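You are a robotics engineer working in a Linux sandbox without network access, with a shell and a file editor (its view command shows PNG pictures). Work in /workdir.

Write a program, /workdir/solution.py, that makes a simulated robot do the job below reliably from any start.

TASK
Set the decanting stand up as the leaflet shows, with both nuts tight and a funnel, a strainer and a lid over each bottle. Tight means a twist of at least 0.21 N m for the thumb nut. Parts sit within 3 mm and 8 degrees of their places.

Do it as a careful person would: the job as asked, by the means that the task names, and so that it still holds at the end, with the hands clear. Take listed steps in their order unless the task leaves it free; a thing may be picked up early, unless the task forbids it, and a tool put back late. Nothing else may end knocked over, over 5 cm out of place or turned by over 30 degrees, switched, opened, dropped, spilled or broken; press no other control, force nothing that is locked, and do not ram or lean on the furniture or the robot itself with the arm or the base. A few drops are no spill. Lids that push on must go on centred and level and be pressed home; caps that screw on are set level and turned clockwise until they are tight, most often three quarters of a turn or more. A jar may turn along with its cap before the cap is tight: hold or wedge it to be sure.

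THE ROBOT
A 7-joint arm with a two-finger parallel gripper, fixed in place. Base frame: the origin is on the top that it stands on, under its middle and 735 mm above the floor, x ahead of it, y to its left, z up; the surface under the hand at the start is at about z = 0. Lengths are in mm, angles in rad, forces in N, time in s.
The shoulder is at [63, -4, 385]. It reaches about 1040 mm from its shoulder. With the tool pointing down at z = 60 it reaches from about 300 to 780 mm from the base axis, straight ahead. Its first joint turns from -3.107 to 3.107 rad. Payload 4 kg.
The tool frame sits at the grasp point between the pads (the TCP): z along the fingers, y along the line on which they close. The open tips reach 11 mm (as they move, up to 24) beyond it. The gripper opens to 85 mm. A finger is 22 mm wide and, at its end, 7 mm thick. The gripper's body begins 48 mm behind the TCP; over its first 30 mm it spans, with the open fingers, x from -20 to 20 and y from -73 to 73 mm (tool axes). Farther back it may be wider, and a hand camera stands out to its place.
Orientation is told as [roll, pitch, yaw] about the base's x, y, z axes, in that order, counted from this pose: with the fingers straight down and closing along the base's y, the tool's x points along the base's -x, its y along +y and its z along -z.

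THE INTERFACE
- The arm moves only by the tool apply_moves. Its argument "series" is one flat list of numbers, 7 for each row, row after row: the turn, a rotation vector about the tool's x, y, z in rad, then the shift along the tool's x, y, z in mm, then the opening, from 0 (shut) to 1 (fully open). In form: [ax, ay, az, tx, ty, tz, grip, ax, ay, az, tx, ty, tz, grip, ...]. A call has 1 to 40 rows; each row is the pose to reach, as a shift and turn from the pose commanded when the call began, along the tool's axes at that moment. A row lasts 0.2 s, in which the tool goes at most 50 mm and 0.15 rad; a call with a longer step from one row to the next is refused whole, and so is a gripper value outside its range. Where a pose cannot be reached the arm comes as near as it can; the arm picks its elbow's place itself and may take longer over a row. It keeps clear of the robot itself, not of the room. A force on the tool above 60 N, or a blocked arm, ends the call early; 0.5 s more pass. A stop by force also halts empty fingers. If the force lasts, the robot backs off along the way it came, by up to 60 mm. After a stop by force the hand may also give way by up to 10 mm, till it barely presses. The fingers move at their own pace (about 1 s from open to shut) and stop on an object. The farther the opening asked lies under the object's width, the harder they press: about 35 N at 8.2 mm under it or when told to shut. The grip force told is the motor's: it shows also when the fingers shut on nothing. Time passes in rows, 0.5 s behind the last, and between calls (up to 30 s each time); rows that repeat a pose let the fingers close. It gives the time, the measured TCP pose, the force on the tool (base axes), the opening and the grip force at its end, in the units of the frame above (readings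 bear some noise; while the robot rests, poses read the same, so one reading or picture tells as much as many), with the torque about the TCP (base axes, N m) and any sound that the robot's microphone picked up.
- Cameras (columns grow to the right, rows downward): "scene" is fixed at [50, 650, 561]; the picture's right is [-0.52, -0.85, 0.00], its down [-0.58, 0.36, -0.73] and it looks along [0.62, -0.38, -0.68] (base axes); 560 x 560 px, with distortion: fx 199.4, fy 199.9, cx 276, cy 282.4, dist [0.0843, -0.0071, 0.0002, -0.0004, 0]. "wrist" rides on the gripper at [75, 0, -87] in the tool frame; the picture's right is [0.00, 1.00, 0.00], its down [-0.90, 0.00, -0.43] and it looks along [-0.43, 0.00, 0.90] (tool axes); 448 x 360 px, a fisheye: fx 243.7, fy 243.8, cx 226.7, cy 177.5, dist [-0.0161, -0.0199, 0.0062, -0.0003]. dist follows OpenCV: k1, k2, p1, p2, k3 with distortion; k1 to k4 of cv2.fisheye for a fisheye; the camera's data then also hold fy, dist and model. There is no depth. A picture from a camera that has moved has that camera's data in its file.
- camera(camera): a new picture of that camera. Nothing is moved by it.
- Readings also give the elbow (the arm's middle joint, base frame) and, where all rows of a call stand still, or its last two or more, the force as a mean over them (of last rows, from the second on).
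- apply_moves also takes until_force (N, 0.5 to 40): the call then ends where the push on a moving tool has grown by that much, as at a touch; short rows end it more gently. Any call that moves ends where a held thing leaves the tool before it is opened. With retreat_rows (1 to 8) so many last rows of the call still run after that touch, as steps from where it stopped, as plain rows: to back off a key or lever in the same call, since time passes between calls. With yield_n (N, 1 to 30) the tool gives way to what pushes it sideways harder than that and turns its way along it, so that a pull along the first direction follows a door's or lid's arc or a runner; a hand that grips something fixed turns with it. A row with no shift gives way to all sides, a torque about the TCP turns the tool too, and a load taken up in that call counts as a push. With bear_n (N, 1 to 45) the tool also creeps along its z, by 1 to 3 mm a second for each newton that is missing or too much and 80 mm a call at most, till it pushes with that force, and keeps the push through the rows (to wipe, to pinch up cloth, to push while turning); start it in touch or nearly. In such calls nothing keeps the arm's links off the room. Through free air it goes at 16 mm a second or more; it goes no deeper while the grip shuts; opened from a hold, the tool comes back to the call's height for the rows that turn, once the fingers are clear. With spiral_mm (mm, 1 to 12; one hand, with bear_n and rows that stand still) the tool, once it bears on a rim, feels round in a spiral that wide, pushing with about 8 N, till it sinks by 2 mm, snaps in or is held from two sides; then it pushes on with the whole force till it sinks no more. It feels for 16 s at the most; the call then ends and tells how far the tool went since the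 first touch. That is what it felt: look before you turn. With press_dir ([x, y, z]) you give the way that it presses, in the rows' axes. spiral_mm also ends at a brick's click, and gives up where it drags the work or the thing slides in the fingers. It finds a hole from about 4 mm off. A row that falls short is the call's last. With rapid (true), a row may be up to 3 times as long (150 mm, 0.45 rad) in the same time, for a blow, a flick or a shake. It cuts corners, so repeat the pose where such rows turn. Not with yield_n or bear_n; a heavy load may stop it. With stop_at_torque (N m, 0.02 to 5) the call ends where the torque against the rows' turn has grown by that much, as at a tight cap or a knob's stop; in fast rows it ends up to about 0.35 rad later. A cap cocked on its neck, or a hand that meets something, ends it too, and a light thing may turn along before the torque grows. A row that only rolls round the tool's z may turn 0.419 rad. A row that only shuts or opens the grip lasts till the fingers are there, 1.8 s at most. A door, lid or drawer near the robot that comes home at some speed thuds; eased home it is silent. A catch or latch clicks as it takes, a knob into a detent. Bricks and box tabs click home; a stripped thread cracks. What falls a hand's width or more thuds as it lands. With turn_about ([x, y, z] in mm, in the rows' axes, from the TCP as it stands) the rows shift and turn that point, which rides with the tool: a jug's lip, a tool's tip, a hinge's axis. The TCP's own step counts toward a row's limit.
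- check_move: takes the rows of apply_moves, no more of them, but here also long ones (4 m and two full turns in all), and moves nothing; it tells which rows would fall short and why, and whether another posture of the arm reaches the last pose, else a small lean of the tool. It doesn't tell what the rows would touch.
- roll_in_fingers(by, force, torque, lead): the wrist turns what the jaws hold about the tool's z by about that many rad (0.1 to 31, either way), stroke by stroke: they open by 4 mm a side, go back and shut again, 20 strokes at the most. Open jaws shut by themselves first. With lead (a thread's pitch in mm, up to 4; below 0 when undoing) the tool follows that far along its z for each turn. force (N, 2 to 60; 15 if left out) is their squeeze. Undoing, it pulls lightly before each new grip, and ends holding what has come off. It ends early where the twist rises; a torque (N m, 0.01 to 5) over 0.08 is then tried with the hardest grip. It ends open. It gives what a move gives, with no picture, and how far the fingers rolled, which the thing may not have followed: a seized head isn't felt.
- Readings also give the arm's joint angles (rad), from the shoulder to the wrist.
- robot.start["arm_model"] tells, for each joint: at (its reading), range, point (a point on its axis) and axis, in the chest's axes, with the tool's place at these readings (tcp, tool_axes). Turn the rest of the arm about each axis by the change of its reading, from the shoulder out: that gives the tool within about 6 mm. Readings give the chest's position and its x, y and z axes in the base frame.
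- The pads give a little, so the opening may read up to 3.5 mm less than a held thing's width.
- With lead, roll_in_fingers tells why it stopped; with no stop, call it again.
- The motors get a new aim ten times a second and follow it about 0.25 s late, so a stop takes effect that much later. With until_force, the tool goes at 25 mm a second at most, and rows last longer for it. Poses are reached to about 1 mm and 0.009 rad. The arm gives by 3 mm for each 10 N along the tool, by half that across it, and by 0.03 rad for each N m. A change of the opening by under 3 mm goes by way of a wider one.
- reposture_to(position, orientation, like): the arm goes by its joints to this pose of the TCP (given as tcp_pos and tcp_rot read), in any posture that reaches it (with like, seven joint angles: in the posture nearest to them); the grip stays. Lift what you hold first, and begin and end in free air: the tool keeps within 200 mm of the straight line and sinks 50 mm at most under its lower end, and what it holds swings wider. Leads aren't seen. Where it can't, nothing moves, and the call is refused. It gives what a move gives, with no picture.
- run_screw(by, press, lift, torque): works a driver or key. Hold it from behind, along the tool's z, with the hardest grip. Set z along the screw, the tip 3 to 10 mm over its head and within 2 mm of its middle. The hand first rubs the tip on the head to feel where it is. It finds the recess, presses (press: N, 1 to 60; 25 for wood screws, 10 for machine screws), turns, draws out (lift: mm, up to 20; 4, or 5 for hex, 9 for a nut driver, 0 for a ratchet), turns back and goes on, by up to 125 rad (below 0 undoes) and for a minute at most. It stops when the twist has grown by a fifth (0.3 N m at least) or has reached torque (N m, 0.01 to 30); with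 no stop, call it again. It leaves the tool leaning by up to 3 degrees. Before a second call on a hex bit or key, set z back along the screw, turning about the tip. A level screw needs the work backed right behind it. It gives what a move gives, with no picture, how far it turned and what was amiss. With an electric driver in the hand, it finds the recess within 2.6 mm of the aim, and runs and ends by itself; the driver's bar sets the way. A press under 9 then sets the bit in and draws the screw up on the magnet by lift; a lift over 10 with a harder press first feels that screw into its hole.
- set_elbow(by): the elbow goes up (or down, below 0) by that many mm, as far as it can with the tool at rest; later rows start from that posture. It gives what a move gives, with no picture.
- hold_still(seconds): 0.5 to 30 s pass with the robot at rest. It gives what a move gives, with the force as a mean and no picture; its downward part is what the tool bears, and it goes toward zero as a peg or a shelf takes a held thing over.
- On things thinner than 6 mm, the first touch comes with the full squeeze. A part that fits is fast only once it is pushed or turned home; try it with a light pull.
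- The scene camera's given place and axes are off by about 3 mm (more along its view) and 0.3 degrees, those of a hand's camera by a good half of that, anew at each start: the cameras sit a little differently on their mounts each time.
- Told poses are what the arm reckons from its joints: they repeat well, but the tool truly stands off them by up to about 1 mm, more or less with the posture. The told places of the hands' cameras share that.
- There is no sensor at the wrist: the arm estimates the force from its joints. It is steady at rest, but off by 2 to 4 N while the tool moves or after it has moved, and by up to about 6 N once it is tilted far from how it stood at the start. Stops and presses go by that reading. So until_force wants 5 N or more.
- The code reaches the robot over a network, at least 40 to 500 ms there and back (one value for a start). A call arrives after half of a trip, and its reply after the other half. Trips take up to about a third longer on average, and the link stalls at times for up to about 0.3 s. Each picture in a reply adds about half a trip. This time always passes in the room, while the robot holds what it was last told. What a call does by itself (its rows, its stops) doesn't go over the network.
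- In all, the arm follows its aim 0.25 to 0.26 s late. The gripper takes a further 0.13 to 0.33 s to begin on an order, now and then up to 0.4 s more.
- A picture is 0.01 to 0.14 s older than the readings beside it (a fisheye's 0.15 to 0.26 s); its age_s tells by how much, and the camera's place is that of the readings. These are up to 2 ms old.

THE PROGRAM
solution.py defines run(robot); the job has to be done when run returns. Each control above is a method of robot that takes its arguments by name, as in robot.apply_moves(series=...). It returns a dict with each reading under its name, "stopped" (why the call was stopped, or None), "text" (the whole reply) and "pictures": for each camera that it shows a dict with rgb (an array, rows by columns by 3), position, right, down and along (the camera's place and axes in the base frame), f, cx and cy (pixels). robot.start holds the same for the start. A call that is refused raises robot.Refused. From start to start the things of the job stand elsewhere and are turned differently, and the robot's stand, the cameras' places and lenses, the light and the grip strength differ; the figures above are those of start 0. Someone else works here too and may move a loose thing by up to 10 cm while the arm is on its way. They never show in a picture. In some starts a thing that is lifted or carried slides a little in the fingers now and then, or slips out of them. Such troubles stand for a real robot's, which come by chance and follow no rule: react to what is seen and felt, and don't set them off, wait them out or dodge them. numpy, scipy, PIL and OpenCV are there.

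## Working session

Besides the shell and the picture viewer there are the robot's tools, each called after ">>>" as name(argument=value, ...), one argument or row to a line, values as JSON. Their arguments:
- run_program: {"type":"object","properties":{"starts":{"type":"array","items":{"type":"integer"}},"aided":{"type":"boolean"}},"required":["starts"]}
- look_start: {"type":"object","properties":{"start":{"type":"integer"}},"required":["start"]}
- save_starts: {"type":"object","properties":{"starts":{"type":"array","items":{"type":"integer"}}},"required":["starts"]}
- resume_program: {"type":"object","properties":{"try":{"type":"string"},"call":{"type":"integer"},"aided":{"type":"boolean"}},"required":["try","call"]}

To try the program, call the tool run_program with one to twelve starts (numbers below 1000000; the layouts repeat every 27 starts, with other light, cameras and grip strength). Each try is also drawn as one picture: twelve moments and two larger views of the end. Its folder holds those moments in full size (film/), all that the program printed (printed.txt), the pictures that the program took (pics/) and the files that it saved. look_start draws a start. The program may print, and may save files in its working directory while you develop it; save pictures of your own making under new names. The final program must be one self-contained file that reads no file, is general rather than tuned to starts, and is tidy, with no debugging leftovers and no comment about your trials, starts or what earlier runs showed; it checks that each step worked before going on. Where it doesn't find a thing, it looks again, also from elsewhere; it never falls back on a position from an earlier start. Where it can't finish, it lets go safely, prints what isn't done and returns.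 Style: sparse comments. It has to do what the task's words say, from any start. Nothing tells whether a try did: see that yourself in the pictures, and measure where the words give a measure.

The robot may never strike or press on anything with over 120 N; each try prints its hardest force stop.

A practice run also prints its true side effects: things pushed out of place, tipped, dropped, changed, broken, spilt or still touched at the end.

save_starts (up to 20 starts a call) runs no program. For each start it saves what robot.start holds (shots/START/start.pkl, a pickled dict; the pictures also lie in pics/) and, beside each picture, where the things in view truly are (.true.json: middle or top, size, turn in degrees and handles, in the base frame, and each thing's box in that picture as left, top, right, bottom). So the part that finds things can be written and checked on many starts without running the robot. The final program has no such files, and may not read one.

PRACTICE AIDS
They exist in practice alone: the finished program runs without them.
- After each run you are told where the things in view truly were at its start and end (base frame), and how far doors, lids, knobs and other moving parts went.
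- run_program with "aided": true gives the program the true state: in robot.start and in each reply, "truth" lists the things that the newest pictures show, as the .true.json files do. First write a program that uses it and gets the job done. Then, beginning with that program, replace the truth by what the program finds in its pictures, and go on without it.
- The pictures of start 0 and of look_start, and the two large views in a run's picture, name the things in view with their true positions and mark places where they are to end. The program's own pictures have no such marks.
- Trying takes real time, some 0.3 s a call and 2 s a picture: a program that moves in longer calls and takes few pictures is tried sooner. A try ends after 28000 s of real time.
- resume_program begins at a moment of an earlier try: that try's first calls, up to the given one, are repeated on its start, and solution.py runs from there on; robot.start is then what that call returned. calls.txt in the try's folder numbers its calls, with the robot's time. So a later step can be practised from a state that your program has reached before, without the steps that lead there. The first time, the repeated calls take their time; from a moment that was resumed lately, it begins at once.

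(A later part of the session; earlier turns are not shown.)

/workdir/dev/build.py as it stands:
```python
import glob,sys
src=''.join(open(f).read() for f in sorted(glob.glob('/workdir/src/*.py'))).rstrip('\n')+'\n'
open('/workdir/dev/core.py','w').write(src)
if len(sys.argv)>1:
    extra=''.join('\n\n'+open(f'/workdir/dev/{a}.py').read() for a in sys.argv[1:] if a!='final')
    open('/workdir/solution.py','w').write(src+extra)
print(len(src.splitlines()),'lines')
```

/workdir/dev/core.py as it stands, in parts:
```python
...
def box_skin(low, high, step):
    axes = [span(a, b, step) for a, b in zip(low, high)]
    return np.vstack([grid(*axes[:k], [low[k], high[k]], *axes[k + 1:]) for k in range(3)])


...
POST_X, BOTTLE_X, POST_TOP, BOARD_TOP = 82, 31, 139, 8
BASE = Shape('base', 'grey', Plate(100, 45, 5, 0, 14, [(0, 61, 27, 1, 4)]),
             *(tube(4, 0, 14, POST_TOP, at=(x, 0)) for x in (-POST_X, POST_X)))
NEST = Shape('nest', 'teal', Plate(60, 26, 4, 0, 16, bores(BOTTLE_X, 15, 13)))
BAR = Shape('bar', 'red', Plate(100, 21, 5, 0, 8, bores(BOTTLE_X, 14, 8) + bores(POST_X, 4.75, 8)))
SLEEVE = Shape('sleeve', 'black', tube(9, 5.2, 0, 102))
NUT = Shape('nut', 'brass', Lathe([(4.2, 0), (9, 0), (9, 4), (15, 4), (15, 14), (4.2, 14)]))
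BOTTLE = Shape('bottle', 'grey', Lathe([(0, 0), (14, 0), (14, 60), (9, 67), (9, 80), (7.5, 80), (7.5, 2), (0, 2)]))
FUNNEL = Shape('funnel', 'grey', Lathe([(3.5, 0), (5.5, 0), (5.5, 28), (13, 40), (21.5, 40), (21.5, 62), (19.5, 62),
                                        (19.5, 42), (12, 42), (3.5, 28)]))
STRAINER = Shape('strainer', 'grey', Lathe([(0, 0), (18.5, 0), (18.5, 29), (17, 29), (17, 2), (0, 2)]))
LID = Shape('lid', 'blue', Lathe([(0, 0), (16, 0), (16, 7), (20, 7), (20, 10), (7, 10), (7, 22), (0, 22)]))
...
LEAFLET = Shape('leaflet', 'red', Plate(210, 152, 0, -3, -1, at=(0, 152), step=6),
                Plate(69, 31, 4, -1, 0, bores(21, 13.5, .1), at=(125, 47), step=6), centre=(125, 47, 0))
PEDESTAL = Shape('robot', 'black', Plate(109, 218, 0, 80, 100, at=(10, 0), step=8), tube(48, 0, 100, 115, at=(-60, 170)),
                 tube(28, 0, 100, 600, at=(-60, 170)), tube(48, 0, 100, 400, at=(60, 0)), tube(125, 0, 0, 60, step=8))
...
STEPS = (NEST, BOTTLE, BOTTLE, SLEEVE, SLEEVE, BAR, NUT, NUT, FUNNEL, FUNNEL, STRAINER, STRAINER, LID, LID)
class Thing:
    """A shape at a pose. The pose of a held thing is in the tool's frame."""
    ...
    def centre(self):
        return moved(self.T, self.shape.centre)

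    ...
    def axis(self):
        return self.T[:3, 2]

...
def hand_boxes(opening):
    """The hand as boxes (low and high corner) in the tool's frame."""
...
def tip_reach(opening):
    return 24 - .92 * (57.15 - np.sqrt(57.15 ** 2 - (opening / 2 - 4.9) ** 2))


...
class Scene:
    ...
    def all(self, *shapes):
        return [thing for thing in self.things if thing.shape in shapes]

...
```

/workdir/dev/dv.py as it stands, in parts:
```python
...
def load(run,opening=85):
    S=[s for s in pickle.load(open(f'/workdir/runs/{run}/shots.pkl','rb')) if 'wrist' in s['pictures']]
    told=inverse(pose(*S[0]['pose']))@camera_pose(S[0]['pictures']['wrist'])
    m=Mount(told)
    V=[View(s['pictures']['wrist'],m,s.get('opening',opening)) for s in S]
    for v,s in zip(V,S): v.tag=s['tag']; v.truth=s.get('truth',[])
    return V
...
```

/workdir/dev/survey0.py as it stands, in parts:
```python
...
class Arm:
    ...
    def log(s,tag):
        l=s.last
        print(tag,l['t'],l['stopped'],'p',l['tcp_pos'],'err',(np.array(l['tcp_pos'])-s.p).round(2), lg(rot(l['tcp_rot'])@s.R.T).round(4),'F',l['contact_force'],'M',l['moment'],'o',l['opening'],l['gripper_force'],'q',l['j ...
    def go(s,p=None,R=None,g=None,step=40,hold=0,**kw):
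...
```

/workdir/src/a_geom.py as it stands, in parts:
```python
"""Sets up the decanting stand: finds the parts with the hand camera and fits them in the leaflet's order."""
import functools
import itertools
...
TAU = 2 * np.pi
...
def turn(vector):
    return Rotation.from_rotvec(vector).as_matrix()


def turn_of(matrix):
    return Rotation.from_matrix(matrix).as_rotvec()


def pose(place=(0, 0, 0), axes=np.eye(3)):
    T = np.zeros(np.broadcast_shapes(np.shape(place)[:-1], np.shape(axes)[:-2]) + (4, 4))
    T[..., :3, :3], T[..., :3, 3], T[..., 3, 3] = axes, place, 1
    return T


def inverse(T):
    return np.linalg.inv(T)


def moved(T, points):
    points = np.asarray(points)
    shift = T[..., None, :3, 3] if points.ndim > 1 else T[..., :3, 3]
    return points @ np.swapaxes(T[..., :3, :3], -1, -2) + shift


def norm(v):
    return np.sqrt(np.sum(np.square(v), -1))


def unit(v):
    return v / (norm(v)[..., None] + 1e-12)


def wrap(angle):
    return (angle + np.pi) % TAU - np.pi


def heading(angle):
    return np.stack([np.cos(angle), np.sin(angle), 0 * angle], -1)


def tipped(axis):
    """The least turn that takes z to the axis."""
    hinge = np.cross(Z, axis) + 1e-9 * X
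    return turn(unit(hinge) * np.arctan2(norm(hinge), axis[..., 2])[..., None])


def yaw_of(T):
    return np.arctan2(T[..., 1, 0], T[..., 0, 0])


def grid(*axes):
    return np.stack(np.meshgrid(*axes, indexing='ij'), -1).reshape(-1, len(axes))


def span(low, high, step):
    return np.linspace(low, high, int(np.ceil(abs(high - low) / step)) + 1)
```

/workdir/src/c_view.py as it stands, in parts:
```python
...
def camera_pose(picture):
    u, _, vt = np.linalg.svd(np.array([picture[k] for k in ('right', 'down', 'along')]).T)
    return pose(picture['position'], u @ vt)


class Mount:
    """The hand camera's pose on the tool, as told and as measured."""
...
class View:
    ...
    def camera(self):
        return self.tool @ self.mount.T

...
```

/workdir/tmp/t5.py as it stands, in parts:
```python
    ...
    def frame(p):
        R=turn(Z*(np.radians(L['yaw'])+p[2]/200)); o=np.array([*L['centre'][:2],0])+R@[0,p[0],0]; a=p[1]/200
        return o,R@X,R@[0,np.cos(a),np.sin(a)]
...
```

```bash
cd /workdir && cat > src/f_room.py <<'E'

# ---------------------------------------------------------------- room for the arm

SHOULDER = np.array([60, 0, 385.])
UPPER_ARM, FOREARM, HAND = 421, 314.5, 309.5
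REACH = 726
OUTWARD = np.diag([1., -1, -1])


def posture(T):
    """Elbow, wrist, the wrist's bend and its roll for tool poses, with the elbow up."""
    wrist, along = moved(T, -HAND * Z), T[..., :3, 2]
    way, distance = unit(wrist - SHOULDER), norm(wrist - SHOULDER)[..., None]
    out = (UPPER_ARM ** 2 - FOREARM ** 2 + distance ** 2) / (2 * distance)
    elbow = SHOULDER + way * out + unit(Z - way * way[..., 2:]) * np.sqrt(np.maximum(UPPER_ARM ** 2 - out ** 2, 0))
    forearm, side = unit(wrist - elbow), unit(np.cross(Z, way))
    hinge = np.cross(forearm, along)
    hinge = hinge * np.sign(np.sum(hinge * side, -1, keepdims=True) + 1e-9) + .1 * side
    roll = np.arctan2(np.sum(hinge * T[..., :3, 0], -1), -np.sum(hinge * T[..., :3, 1], -1))
    return elbow, wrist, np.arccos(np.clip(np.sum(forearm * along, -1), -1, 1)), roll


def strain(T):
    """How awkward tool poses are for the arm; infinite where they are out of reach."""
    _, wrist, bend, roll = posture(T)
    distance, tilt = norm(wrist - SHOULDER), np.arccos(np.clip(-T[..., 2, 2], -1, 1))
    cost = (roll / 3) ** 2 + np.maximum(distance - 700, 0) / 30 + .6 * tilt + 3 * np.maximum(tilt - .8, 0)
    cost = cost + 4 * np.maximum(.3 - bend, 0) + 2 * np.maximum(abs(roll) - 2.3, 0)
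    fits = (distance < REACH) & (norm((wrist - SHOULDER)[..., :2]) > 200) & (distance > 260)
    return np.where(fits & (bend < 1.92) & (abs(roll) < 2.8) & (tilt < 1.7), cost, np.inf)


@functools.lru_cache(None)
def hand_points(opening):
    """Points on the hand and wrist, and the height that each must keep."""
    boxes = hand_boxes(opening)
    parts = [(box_skin(*box, 4), 1) for box in boxes[[0, 1, 4, 5]]]
    parts += [(box_skin(*box, 7), 4) for box in boxes[[2, 3, 6, 7, 8, 9, 10]]]
    ring = heading(span(0, TAU, .2))
    parts += [(ring * (40 if z > -140 else 50) + z * Z, 8) for z in span(-100, -360, 9)]
    return np.vstack([points for points, _ in parts]), np.concatenate([np.full(len(p), keep) for p, keep in parts])


class Heights:
    """The height of all that stands on the table, widened by 3, 7 and 14 mm, and by an arm's radius."""
    CORNER, CELL, CELLS = np.array([-600, -900]), 2, (900, 950)

    def __init__(self, scene, without=()):
        top = np.zeros(self.CELLS, np.float32)
        for thing in scene.things:
            if not thing.held and thing not in without:
                points = moved(thing.T, thing.shape.skin)
                np.maximum.at(top, self.index(points), points[:, 2])
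        if scene.bench is not None:
            for x, y, height in (((-210, 210), (150, 200), 265), ((-2000, 2000), (215, 2000), 2000),
                                 ((640, 2000), (-2000, 2000), 2000)):
                corners = moved(scene.bench, grid(x, y, [0])[[0, 1, 3, 2]])
                cv2.fillConvexPoly(top, ((corners[:, :2] - self.CORNER) / self.CELL)[:, ::-1].astype(np.int32), height)
        self.levels = [cv2.dilate(top, cv2.getStructuringElement(cv2.MORPH_ELLIPSE, (n, n))) for n in (3, 7, 15)]
        self.wide = cv2.dilate(np.where(top < 300, top, 0), np.ones((55, 55)))

    def index(self, points):
        return tuple(np.clip((points[..., k] - self.CORNER[k]) / self.CELL, 0, self.CELLS[k] - 1).astype(np.int32)
                     for k in (0, 1))

    def gaps(self, poses, points, keep=0):
        """For each widening and pose, how high the points stay above everything."""
        points = moved(poses.astype(np.float32), points.astype(np.float32))
        at, height = self.index(points), points[..., 2] - keep
        return np.array([(height - level[at]).min(-1) for level in self.levels])

    def hand_gaps(self, poses, opening):
        elbow, wrist, _, _ = posture(poses)
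        arm = wrist + np.linspace(0, 1, 6)[:, None, None] * (elbow - wrist)
        return np.minimum(self.gaps(poses, *hand_points(round(opening))),
                          (arm[..., 2] - self.wide[self.index(arm)]).min(0) - 60)

    def cost(self, poses, *openings):
        """How awkward and cramped tool poses are; infinite where they are impossible."""
        cost = strain(poses)
        for opening in openings:
            fine = np.isfinite(cost)
            if fine.any():
                cost[fine] += np.array([np.inf, 1.5, .5]) @ np.zeros(3) if False else cramp(self.hand_gaps(poses[fine], opening))
        return cost


def cramp(gaps):
    return np.where(gaps[0] < 0, np.inf, 1. * (gaps[1] < 0) + .3 * (gaps[2] < 0))


def to_polar(T, roll):
    """Bearing and radius of the wrist, height of the tool, its lean and its roll (the one nearest to roll)."""
    wrist = moved(T, -HAND * Z) - SHOULDER
    bearing = np.arctan2(wrist[1], wrist[0])
    axes = turn(-Z * bearing) @ T[:3, :3] @ OUTWARD
    lean = tipped(axes[:, 2])
    return np.array([bearing, norm(wrist[:2]), T[2, 3], *turn_of(lean)[:2], roll + wrap(turn_of(lean.T @ axes)[2] - roll)])


def from_polar(rows):
    bearing, radius, height, _, _, roll = rows.T
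    axes = turn(np.outer(bearing, Z)) @ turn(np.c_[rows[:, 3:5], 0 * roll]) @ turn(np.outer(roll, Z)) @ OUTWARD
    rise = height - HAND * axes[:, 2, 2] - SHOULDER[2]
    radius = np.minimum(radius, np.sqrt(np.maximum((REACH + 3) ** 2 - rise ** 2, 1)))
    return pose(SHOULDER + heading(bearing) * radius[:, None] + np.outer(rise, Z) + HAND * axes[:, :, 2], axes)


def sweep(start, end, step, swing):
    """Poses from one set of polar values to another, in steps of about that length and angle at most."""
    poses = from_polar(np.linspace(start, end, 41))
    lengths = norm(np.diff(poses[:, :3, 3], axis=0))
    angles = norm(turn_of(np.swapaxes(poses[:-1, :3, :3], 1, 2) @ poses[1:, :3, :3]))
    count = int(40 * max(lengths.max() / step, angles.max() / swing)) + 1
    return from_polar(np.linspace(start, end, count + 1)[1:])

E
sed -i 's/np.array(\[np.inf, 1.5, .5\]) @ np.zeros(3) if False else //' src/f_room.py
cat > src/g_arm.py <<'E'

# ---------------------------------------------------------------- the arm

class Setback(Exception):
    """A step did not go as planned and may be tried again."""


class Arm:
    def __init__(self, robot):
        self.robot, self.load = robot, None
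        self.read(robot.start)
        self.asked = min(self.opening, 85)
        self.mount = Mount(inverse(self.tool) @ camera_pose(robot.start['pictures']['wrist']))

    def read(self, reply):
        self.reply, self.opening, self.joints = reply, reply['opening'], reply['joint angles']
        self.tool = pose(reply['tcp_pos'], Rotation.from_euler('xyz', reply['tcp_rot']).as_matrix() @ np.diag([-1, 1, -1]))
        return reply['stopped']

    def rows(self, poses):
        steps = inverse(self.tool) @ poses
        rows = np.c_[turn_of(steps[:, :3, :3]), steps[:, :3, 3], np.full(len(steps), self.asked / 85)]
        return rows.ravel().tolist()

    def follow(self, poses, **options):
        """Moves through the poses. Returns why it was stopped, if it was."""
        for k in range(0, len(poses), 18):
            part = poses[k:k + 18]
            if k:
                part = np.concatenate([self.line(part[0])[:-1], part])
            stopped = self.read(self.robot.apply_moves(series=self.rows(np.concatenate([part, part[-1:]])), **options))
            if self.load and self.asked == 0 and self.opening < 6:
                raise Setback(f'the {self.load.shape.name} slipped out of the fingers')
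            if stopped or self.off(part[-1]) > 30:
                return stopped or 'fell short'

    def line(self, target, step=40):
        shift, swing = target[:3, 3] - self.tool[:3, 3], turn_of(target[:3, :3] @ self.tool[:3, :3].T)
        shares = span(0, 1, 1 / max(norm(shift) / step, norm(swing) / .13, 1))[1:, None]
        return pose(self.tool[:3, 3] + shares * shift, turn(shares * swing) @ self.tool[:3, :3])

    def off(self, target):
        """How far the tool is from a pose, with turns counted at 100 mm."""
        step = inverse(self.tool) @ target
        return np.hypot(norm(step[:3, 3]), 100 * norm(turn_of(step[:3, :3])))

    def go(self, target, step=40, **options):
        return self.follow(self.line(target, step), **options)

    def settle(self, target, within=.4):
        for _ in range(4):
            if self.off(target) > within and self.go(target):
                break
        return self.off(target)

    def can_follow(self, poses):
        return 'fall short' not in self.robot.check_move(series=self.rows(poses))['text']

    def open_to(self, opening):
        self.asked = min(opening, 85)
        self.read(self.robot.apply_moves(series=[0, 0, 0, 0, 0, 0, self.asked / 85] * 2))

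    def look(self):
        return View(self.robot.camera(camera='wrist')['pictures']['wrist'], self.mount, self.opening)

    def route(self, target, heights, step=42, swing=.13):
        """Up, round the shoulder at the least height that clears all, and down to the target."""
        start, end = to_polar(self.tool, self.joints[6]), to_polar(target, posture(target)[3])
        for level in np.arange(min(start[2], end[2]), 480, 20):
            over = [np.r_[ends[:2], max(ends[2], level), ends[3:]] for ends in (start, end)]
            cruise = sweep(*over, 12, .1)
            gap = heights.hand_gaps(cruise, max(self.opening, self.asked))[2].min()
            if self.load:
                gap = min(gap, heights.gaps(cruise @ self.load.T, self.load.shape.skin[::4])[2].min())
            if gap > 18:
                legs = [sweep(a, b, step, swing) for a, b in zip([start, *over], [*over, end]) if abs(a - b).max() > 1e-3]
                return np.concatenate([np.concatenate([leg, leg[-1:]]) for leg in legs] + [target[None]])[:-1 if legs else 1]
        raise Setback('there is no clear way for the hand')

    def travel(self, target, heights):
        for attempt in range(3):
            stopped = self.follow(self.route(target, heights))
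            if not stopped and self.off(target) > 3:
                stopped = self.go(target) if self.off(target) < 30 else 'fell short'
            self.raise_elbow()
            if not stopped and self.off(target) < 5:
                return
        raise Setback(f'the hand could not get there ({stopped or "fell short"})')

    def raise_elbow(self):
        sag = posture(self.tool)[0][2] - self.reply['elbow'][2]
        if sag > 30 and to_polar(self.tool, 0)[0] < 1.5:
            self.read(self.robot.set_elbow(by=float(sag)))

E
cat > src/h_plan.py <<'E'

# ---------------------------------------------------------------- grips and places

Grip = collections.namedtuple('Grip', 'T width wide cost')
Plan = collections.namedtuple('Plan', 'cost grip spin goal')

# For round parts: bands (lower end, upper end, width, cost) with holds (height on the axis, depth behind the tips).
BANDS = {
    BOTTLE: [((0, 60, 28, 0), [(50, 14), (52, 8), (38, 11), (26, 11), (38, 6)])],
    SLEEVE: [((0, 102, 18, 0), [(88, 14), (80, 7), (55, 7)])],
    NUT: [((4, 14, 30, 0), [(9, 6.5), (9, 4.5), (10, 3), (9, 11)])],
    FUNNEL: [((40, 62, 42, 0), [(53, 8), (54, 4), (51, 14)])],
    STRAINER: [((0, 29, 37, 0), [(25, 3.4), (22, 5), (17, 6), (15, 13)])],
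    LID: [((10, 22, 14, 0), [(17, 5), (18, 3), (17, 1.5)]), ((7, 10, 40, 1.5), [(8.5, 4), (8.5, 9)])],
}
SEAT = {NEST: 10, BOTTLE: 13, SLEEVE: 14, BAR: 116, NUT: 131, FUNNEL: 84, STRAINER: 126, LID: 149}
ENTRY = {NEST: 14, BOTTLE: 26, SLEEVE: POST_TOP, BAR: POST_TOP, NUT: POST_TOP, FUNNEL: 124, STRAINER: 146, LID: 155}
BEARER = {NEST: BASE, BOTTLE: NEST, SLEEVE: BASE, BAR: BASE, NUT: BASE, FUNNEL: BAR, STRAINER: FUNNEL, LID: STRAINER}
TIGHT_NUT = 124


def hold(anchor, lean, width, depth, yaw=0):
    axes = turn(Z * yaw) @ turn(Y * lean) @ OUTWARD
    return pose(anchor - axes[:, 2] * (tip_reach(width) - depth), axes)


def clear_of_own(shape, T, width):
    x, y, z = moved(inverse(T), shape.skin).T
    fingers = (abs(y) > width / 2 + .8) & (abs(x) < 12) & (z < tip_reach(width) + 1)
    return not (fingers | (abs(x) < 24) & (z < -42) | (z < -72)).any()


@functools.lru_cache(None)
def grips(shape):
    """The ways to hold a shape, best first: the tool's pose in the shape's frame."""
    found = []
    if shape.round:
        for (low, high, width, cost), holds in BANDS[shape]:
            for (rank, (height, depth)), lean in itertools.product(enumerate(holds), np.radians(np.arange(-180, 180, 11.25))):
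                T = hold(height * Z, lean, width, depth)
                x, _, z = moved(inverse(T), np.outer(span(low, high, .5), Z)).T
                touch = np.sum((abs(x) < 11) & (z < tip_reach(width))) / 2
                if touch > min(5, high - low - 1) and clear_of_own(shape, T, width):
                    merit = cost + .15 * rank + abs(lean) * (3 if shape is NUT else 1.2) + max(8 - touch, 0) / 3
                    found += [Grip(T, width, width + 18, merit), Grip(T, width, width + 8, merit + .6)]
    else:
        width, height = 2 * shape.high[1], shape.high[2] / 2
        for lean, x, depth in itertools.product(np.radians(np.arange(-40, 41, 10)), (0, -20, 20), (7, 5, 2.5, 0)):
            merit = 2 * abs(lean) + abs(x) / 30 + (7 - depth) / 6 + (shape is NEST)
            found.append(Grip(hold(np.array([x, 0, height]), lean, width, depth), width, width + 14, merit))
        if shape is NEST:
            found += [Grip(hold(16 * Z, lean, 41.5, 7.5, np.pi / 2), 41.5, 53.5, 4 * abs(lean)) for lean in (0, -.15, .15)]
    return sorted(found, key=lambda grip: grip.cost)


def spins(shape):
    """The turns about its own axis that leave the shape the same."""
    return pose(np.zeros(3), turn(np.outer(np.arange(0, TAU, TAU / 36 if shape.round else np.pi), Z)))


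def placing_costs(shape, grip, goal, heights, base):
    """The tool poses that set a held shape at the goal, and their costs. The camera should overlook the base."""
    poses = goal @ spins(shape) @ grip.T
    costs = heights.cost(poses, grip.width, release_width(grip)) + strain(pose(Z * 90) @ poses) / 3
    if base:
        costs += norm((moved(poses, 60 * X) - base.centre)[:, :2]) / 200
    return poses, costs


def release_width(grip):
    return min(grip.wide, grip.width + 9)


def plans(part, goals, heights, base=None):
    """Ways to take the part and set it at one of the goals, (pose, cost), best first."""
    found, turned = [], spins(part.shape)
    for grip in grips(part.shape):
        if found and grip.cost > min(plan.cost for plan in found) - .5 and len(found) > 12:
            break
        taking = heights.cost(part.T @ turned @ grip.T, grip.wide, grip.width)
        if np.isfinite(taking).any():
            placing, goal = min((extra + placing_costs(part.shape, grip, T, heights, base)[1].min(), k)
                                for k, (T, extra) in enumerate(goals))
            found += [Plan(grip.cost + taking[k] + placing, grip, turned[k], goal)
                      for k in np.argsort(taking)[:8:2] if np.isfinite(taking[k] + placing)]
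    return sorted(found, key=lambda plan: plan.cost)


def vantages(target, heights, scene, opening, distances=(210, 250, 300, 360), apart=60):
    """Pairs of tool poses from which the camera overlooks the target, best first."""
    options = grid(distances, (0, .25, .5, .75), (0, -.8, .8, -1.6, 1.6, -2.3, 2.3), (0, -.35, .35))
    distance, lean, roll, bank = options.T
    bearing = turn(Z * np.arctan2(*(target - SHOULDER)[1::-1]))
    axes = bearing @ turn(np.outer(bank, X) - np.outer(lean, Y)) @ turn(np.outer(roll, Z)) @ OUTWARD
    eyes = target - distance[:, None] * (axes @ unit(np.array([-.17, 0, 1])))
    pairs = pose(eyes - axes @ [75, 0, -87], axes)[:, None] @ pose(np.outer([-apart, apart], Y))
    costs = strain(pairs).sum(1) / 2 + distance / 100
    order = np.argsort(costs)[:min(80, np.isfinite(costs).sum())]
    for k in order:
        eyes = moved(pairs[k], np.array([75., 0, -87]))
        line = target + np.linspace(.2, 1, 25)[:, None, None] * (eyes - target)
        hidden = (line[..., 2] < heights.levels[1][heights.index(line)]).any(0)
        costs[k] += 100 * (heights.hand_gaps(pairs[k], opening)[2].min() < 20) + 1.5 * hidden.sum()
    return [pairs[k] for k in order[np.argsort(costs[order])] if costs[k] < 100]

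E
sed -i 's/^import functools/import collections\nimport functools/' src/a_geom.py
python3 dev/build.py; cat > tmp/t11.py <<'E'
import sys,glob; sys.path.insert(0,'/workdir/dev')
from dv import *
for s in (0,3,6,24,25,9,27,54):
    d=pickle.load(open(f'/workdir/shots/{s}/start.pkl','rb'))
    class R: start=d
    a=Arm(R); e,w,b,r=posture(a.tool); print(e,d['elbow'],round(b,2),round(r,2),d['joint angles'], to_polar(a.tool,a.joints[6]), abs(from_polar(to_polar(a.tool,0)[None])[0]-a.tool).max())
for sh in set(STEPS): print(sh.name,len(grips(sh)))
for f in sorted(glob.glob('tmp/det_*.pkl')):
    S=Scene(); S.things=[Thing(getattr(core,n.upper()) if n!='robot' else PEDESTAL,T) for n,T in pickle.load(open(f,'rb'))]
    L=S.all(LEAFLET)[0]; S.bench=pose(L.T[:3,3]*[1,1,0],turn(Z*yaw_of(L.T))); base=S.all(BASE)[0]; out=[]; t0=time.time(); done=[]
    for sh in STEPS:
        part=min([t for t in S.all(sh) if t not in done],key=lambda t:t.axis[2])
        xs=[0] if sh in (NEST,BAR) else [-82,82] if sh in(SLEEVE,NUT) else [-31,31]
        goals=[(base.T@pose([x,0,SEAT[sh]]),0) for x in xs]
        goals=[g for g in goals if not any(t.shape is sh and norm(t.T[:3,3]-g[0][:3,3])<5 for t in done)]
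        H=Heights(S,[part]); P=plans(part,goals,H,base); vs=vantages(part.centre,H,S,85)
        if P:
            p=P[0]; tl=np.degrees(np.arccos(-(part.T@p.spin@p.grip.T)[2,2])); th=np.degrees(np.arccos(-p.grip.T[2,2]))
            out.append(f'{sh.name}:{p.cost:.1f}'+(f'(th{th:.0f},tilt{tl:.0f})' if th>1 or tl>8 else '')+('' if vs else 'NOVIEW'))
        else: out.append(f'{sh.name}:NONE@{part.centre.round()}')
        part.T=goals[P[0].goal if P else 0][0]@pose(Z*(-7 if sh is NUT else 0)); done.append(part)
    print(f[8:-4],f'{time.time()-t0:.0f}s',' '.join(out),flush=True)
E
OPENBLAS_NUM_THREADS=1 python3 tmp/t11.py
```

```text
1038 lines
[169.02 101.98 778.64] [186.0, 84.1, 776.9] 1.09 2.39 [0.625, 0.372, -0.171, 1.677, 0.068, 1.096, 2.325] [  0.75 429.01 325.4    0.    -0.     2.39] 2.2571077806787798e-07
[226.72 -95.82 759.52] [248.0, -62.0, 755.9] 1.26 -2.62 [-0.288, 0.485, 0.377, 1.419, -0.18, 1.272, -2.463] [ -0.52 491.45 353.    -0.    -0.    -2.62] 2.6865029667533236e-07
[116.8  232.9  731.08] [118.0, 232.2, 731.0] 1.15 1.81 [1.349, 0.606, 0.031, 1.389, -0.021, 1.147, 1.827] [  1.33 526.29 292.     0.     0.     1.81] 3.003860911121592e-07
[ 61.   150.2  778.29] [79.1, 150.1, 776.8] 1.15 1.58 [1.484, 0.37, -0.108, 1.62, 0.042, 1.154, 1.539] [  1.56 437.61 341.1    0.     0.     1.58] 3.0918406679347754e-07
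[211.84  88.4  767.58] [246.1, 36.0, 759.8] 1.04 2.61 [0.222, 0.475, -0.443, 1.656, 0.227, 1.063, 2.407] [  0.53 447.   299.     0.     0.     2.61] 2.6720536538960005e-07
[197.37 176.33 741.76] [223.0, 157.1, 738.9] 1.1 2.23 [0.791, 0.572, -0.188, 1.471, 0.113, 1.11, 2.142] [  0.91 504.26 290.5    0.     0.     2.23] 2.439118702568521e-07
[237.64  83.22 757.5 ] [283.9, 4.1, 741.1] 1.19 2.7 [0.045, 0.571, -0.648, 1.445, 0.351, 1.243, 2.412] [  0.44 488.65 332.4    0.     0.     2.7 ] 2.799892229177203e-07
[273.58 104.73 732.36] [318.8, 27.0, 715.1] 1.12 2.69 [0.127, 0.675, -0.576, 1.405, 0.379, 1.171, 2.391] [  0.46 520.8  285.5    0.     0.     2.69] 2.7760907528318057e-07
bar 108
bottle 308
funnel 186
lid 146
nut 256
sleeve 172
nest 111
strainer 256
009_start10 11s nest:NONE@[199.  86.  13.] bottle:1.2(th11,tilt11) bottle:1.1(th11,tilt13) sleeve:2.3(th11,tilt11) sleeve:2.5 bar:2.0(th20,tilt20) nut:NONE@[437.  90.   4.] nut:1.3 funnel:2.0(th34,tilt45) funnel:0.5 strainer:NONE@[752. -19.  12.] strainer:0.4 lid:0.3 lid:0.4
009_start13 11s nest:5.3(th9,tilt9) bottle:0.7(th11,tilt11) bottle:0.9 sleeve:2.2(th11,tilt11) sleeve:2.3 bar:1.1(th10,tilt10) nut:1.7(th11,tilt7) nut:1.7 funnel:2.7(th45,tilt26) funnel:1.5(th23,tilt21) strainer:0.4 strainer:1.0 lid:2.2(th23,tilt18) lid:1.3(th11,tilt7)
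009_start15 10s nest:3.9 bottle:NONE@[813. 408.  12.] bottle:0.6 sleeve:1.9 sleeve:2.1 bar:1.3(th10,tilt10) nut:1.1(th0,tilt9) nut:1.5 funnel:0.3 funnel:0.8 strainer:NONE@[767. 308.  19.] strainer:0.5 lid:1.6(th11,tilt7) lid:1.1
009_start5 10s nest:4.8(th9,tilt8) bottle:6.7(th68,tilt9) bottle:0.5 sleeve:2.1 sleeve:2.4 bar:NONE@[  1. 269.  19.] nut:0.7 nut:1.2 funnel:0.7(th11,tilt12) funnel:1.7(th23,tilt21) strainer:NONE@[746. 274.  12.] strainer:1.1 lid:0.3 lid:0.4
009_start6 13s nest:3.8(th9,tilt9) bottle:NONE@[590. 433.  15.] bottle:0.7 sleeve:2.1 sleeve:2.2 bar:NONE@[-16. 284.  19.] nut:2.2(th11,tilt7) nut:1.1 funnel:0.3 funnel:0.5 strainer:1.1 strainer:0.7 lid:2.2(th23,tilt22) lid:0.6
009_start8 9s nest:4.3(th9,tilt8) bottle:0.4 bottle:0.5 sleeve:2.1 sleeve:2.4 bar:NONE@[ 82. 257.  20.] nut:1.1 nut:1.1 funnel:2.3(th45,tilt21) funnel:0.2 strainer:NONE@[622. 497.  12.] strainer:NONE@[783. 207.  11.] lid:0.2 lid:1.0
010_start12 9s nest:NONE@[180. 202.  14.] bottle:NONE@[723. 626.  13.] bottle:0.5 sleeve:1.8 sleeve:2.2 bar:2.1(th10,tilt10) nut:1.1 nut:1.5 funnel:0.2 funnel:0.5 strainer:NONE@[772. 174.  19.] strainer:0.6 lid:0.4 lid:1.2(th11,tilt7)
010_start14 9s nest:NONE@[181. 203.  16.] bottle:0.3 bottle:0.4 sleeve:1.8 sleeve:2.2 bar:1.5(th20,tilt20) nut:2.6(th11,tilt37) nut:1.0 funnel:0.2 funnel:0.5 strainer:NONE@[667. 469.  14.] strainer:0.9 lid:NONE@[788. 423.  16.] lid:0.5
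010_start17 9s nest:3.3 bottle:8.9(th79,tilt7) bottle:0.2 sleeve:1.7 sleeve:2.3 bar:1.1(th10,tilt10) nut:1.2(th0,tilt10) nut:2.5 funnel:2.2(th34,tilt32) funnel:0.9(th11,tilt11) strainer:NONE@[807. 337.  17.] strainer:0.7 lid:0.2 lid:0.5
010_start19 9s nest:3.2 bottle:5.2(th56,tilt31) bottle:0.2 sleeve:1.8 sleeve:2.2 bar:2.6(th20,tilt20) nut:1.3 nut:1.2 funnel:1.8(th34,tilt30) funnel:0.5 strainer:NONE@[776. 351.  19.] strainer:0.7 lid:2.1(th23,tilt22) lid:1.2
010_start2 9s nest:3.8 bottle:0.2 bottle:0.9(th11,tilt12) sleeve:1.8 sleeve:2.2 bar:4.4(th40,tilt40) nut:0.6 nut:2.7(th23,tilt24) funnel:0.2 funnel:1.8(th23,tilt21) strainer:NONE@[604. 461.  18.] strainer:NONE@[702. 401.  22.] lid:2.7(th23,tilt23) lid:0.5
010_start21 10s nest:3.0 bottle:0.5 bottle:0.7 sleeve:2.1 sleeve:2.3 bar:1.4(th10,tilt10) nut:0.8 nut:1.0 funnel:0.2 funnel:1.1(th11,tilt8) strainer:0.7(th0,tilt30) strainer:0.7(th0,tilt10) lid:1.1(th11,tilt9) lid:1.2(th11,tilt9)
010_start24 7s nest:3.4 bottle:NONE@[709. 368.   9.] bottle:0.7(th11,tilt12) sleeve:2.3 sleeve:2.4 bar:1.5(th10,tilt10) nut:4.9(th23,tilt27) nut:1.0 funnel:1.1(th11,tilt8) funnel:0.4 strainer:0.5 strainer:0.6 lid:3.0(th23,tilt16) lid:0.4
010_start26 6s nest:4.6(th9,tilt9) bottle:0.5 bottle:0.6 sleeve:2.2 sleeve:2.3 bar:0.8 nut:3.4(th23,tilt24) nut:0.8 funnel:1.2(th23,tilt19) funnel:2.0(th34,tilt31) strainer:0.4 strainer:NONE@[897. 229.  11.] lid:2.3(th23,tilt26) lid:0.5
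010_start7 7s nest:3.5 bottle:0.2 bottle:0.5 sleeve:1.8 sleeve:2.2 bar:1.4(th10,tilt10) nut:1.3(th11,tilt5) nut:2.5(th11,tilt11) funnel:0.2 funnel:0.5 strainer:0.6 strainer:0.7 lid:NONE@[718. 450.  14.] lid:0.5
010_start9 7s nest:3.8 bottle:NONE@[387. 356.   9.] bottle:0.6 sleeve:2.2 sleeve:2.2 bar:NONE@[ 35. 285.  17.] nut:NONE@[ 83. 231.  11.] nut:1.7 funnel:0.8(th11,tilt10) funnel:0.9 strainer:NONE@[641. 396.  15.] strainer:0.9 lid:0.3 lid:0.4
```

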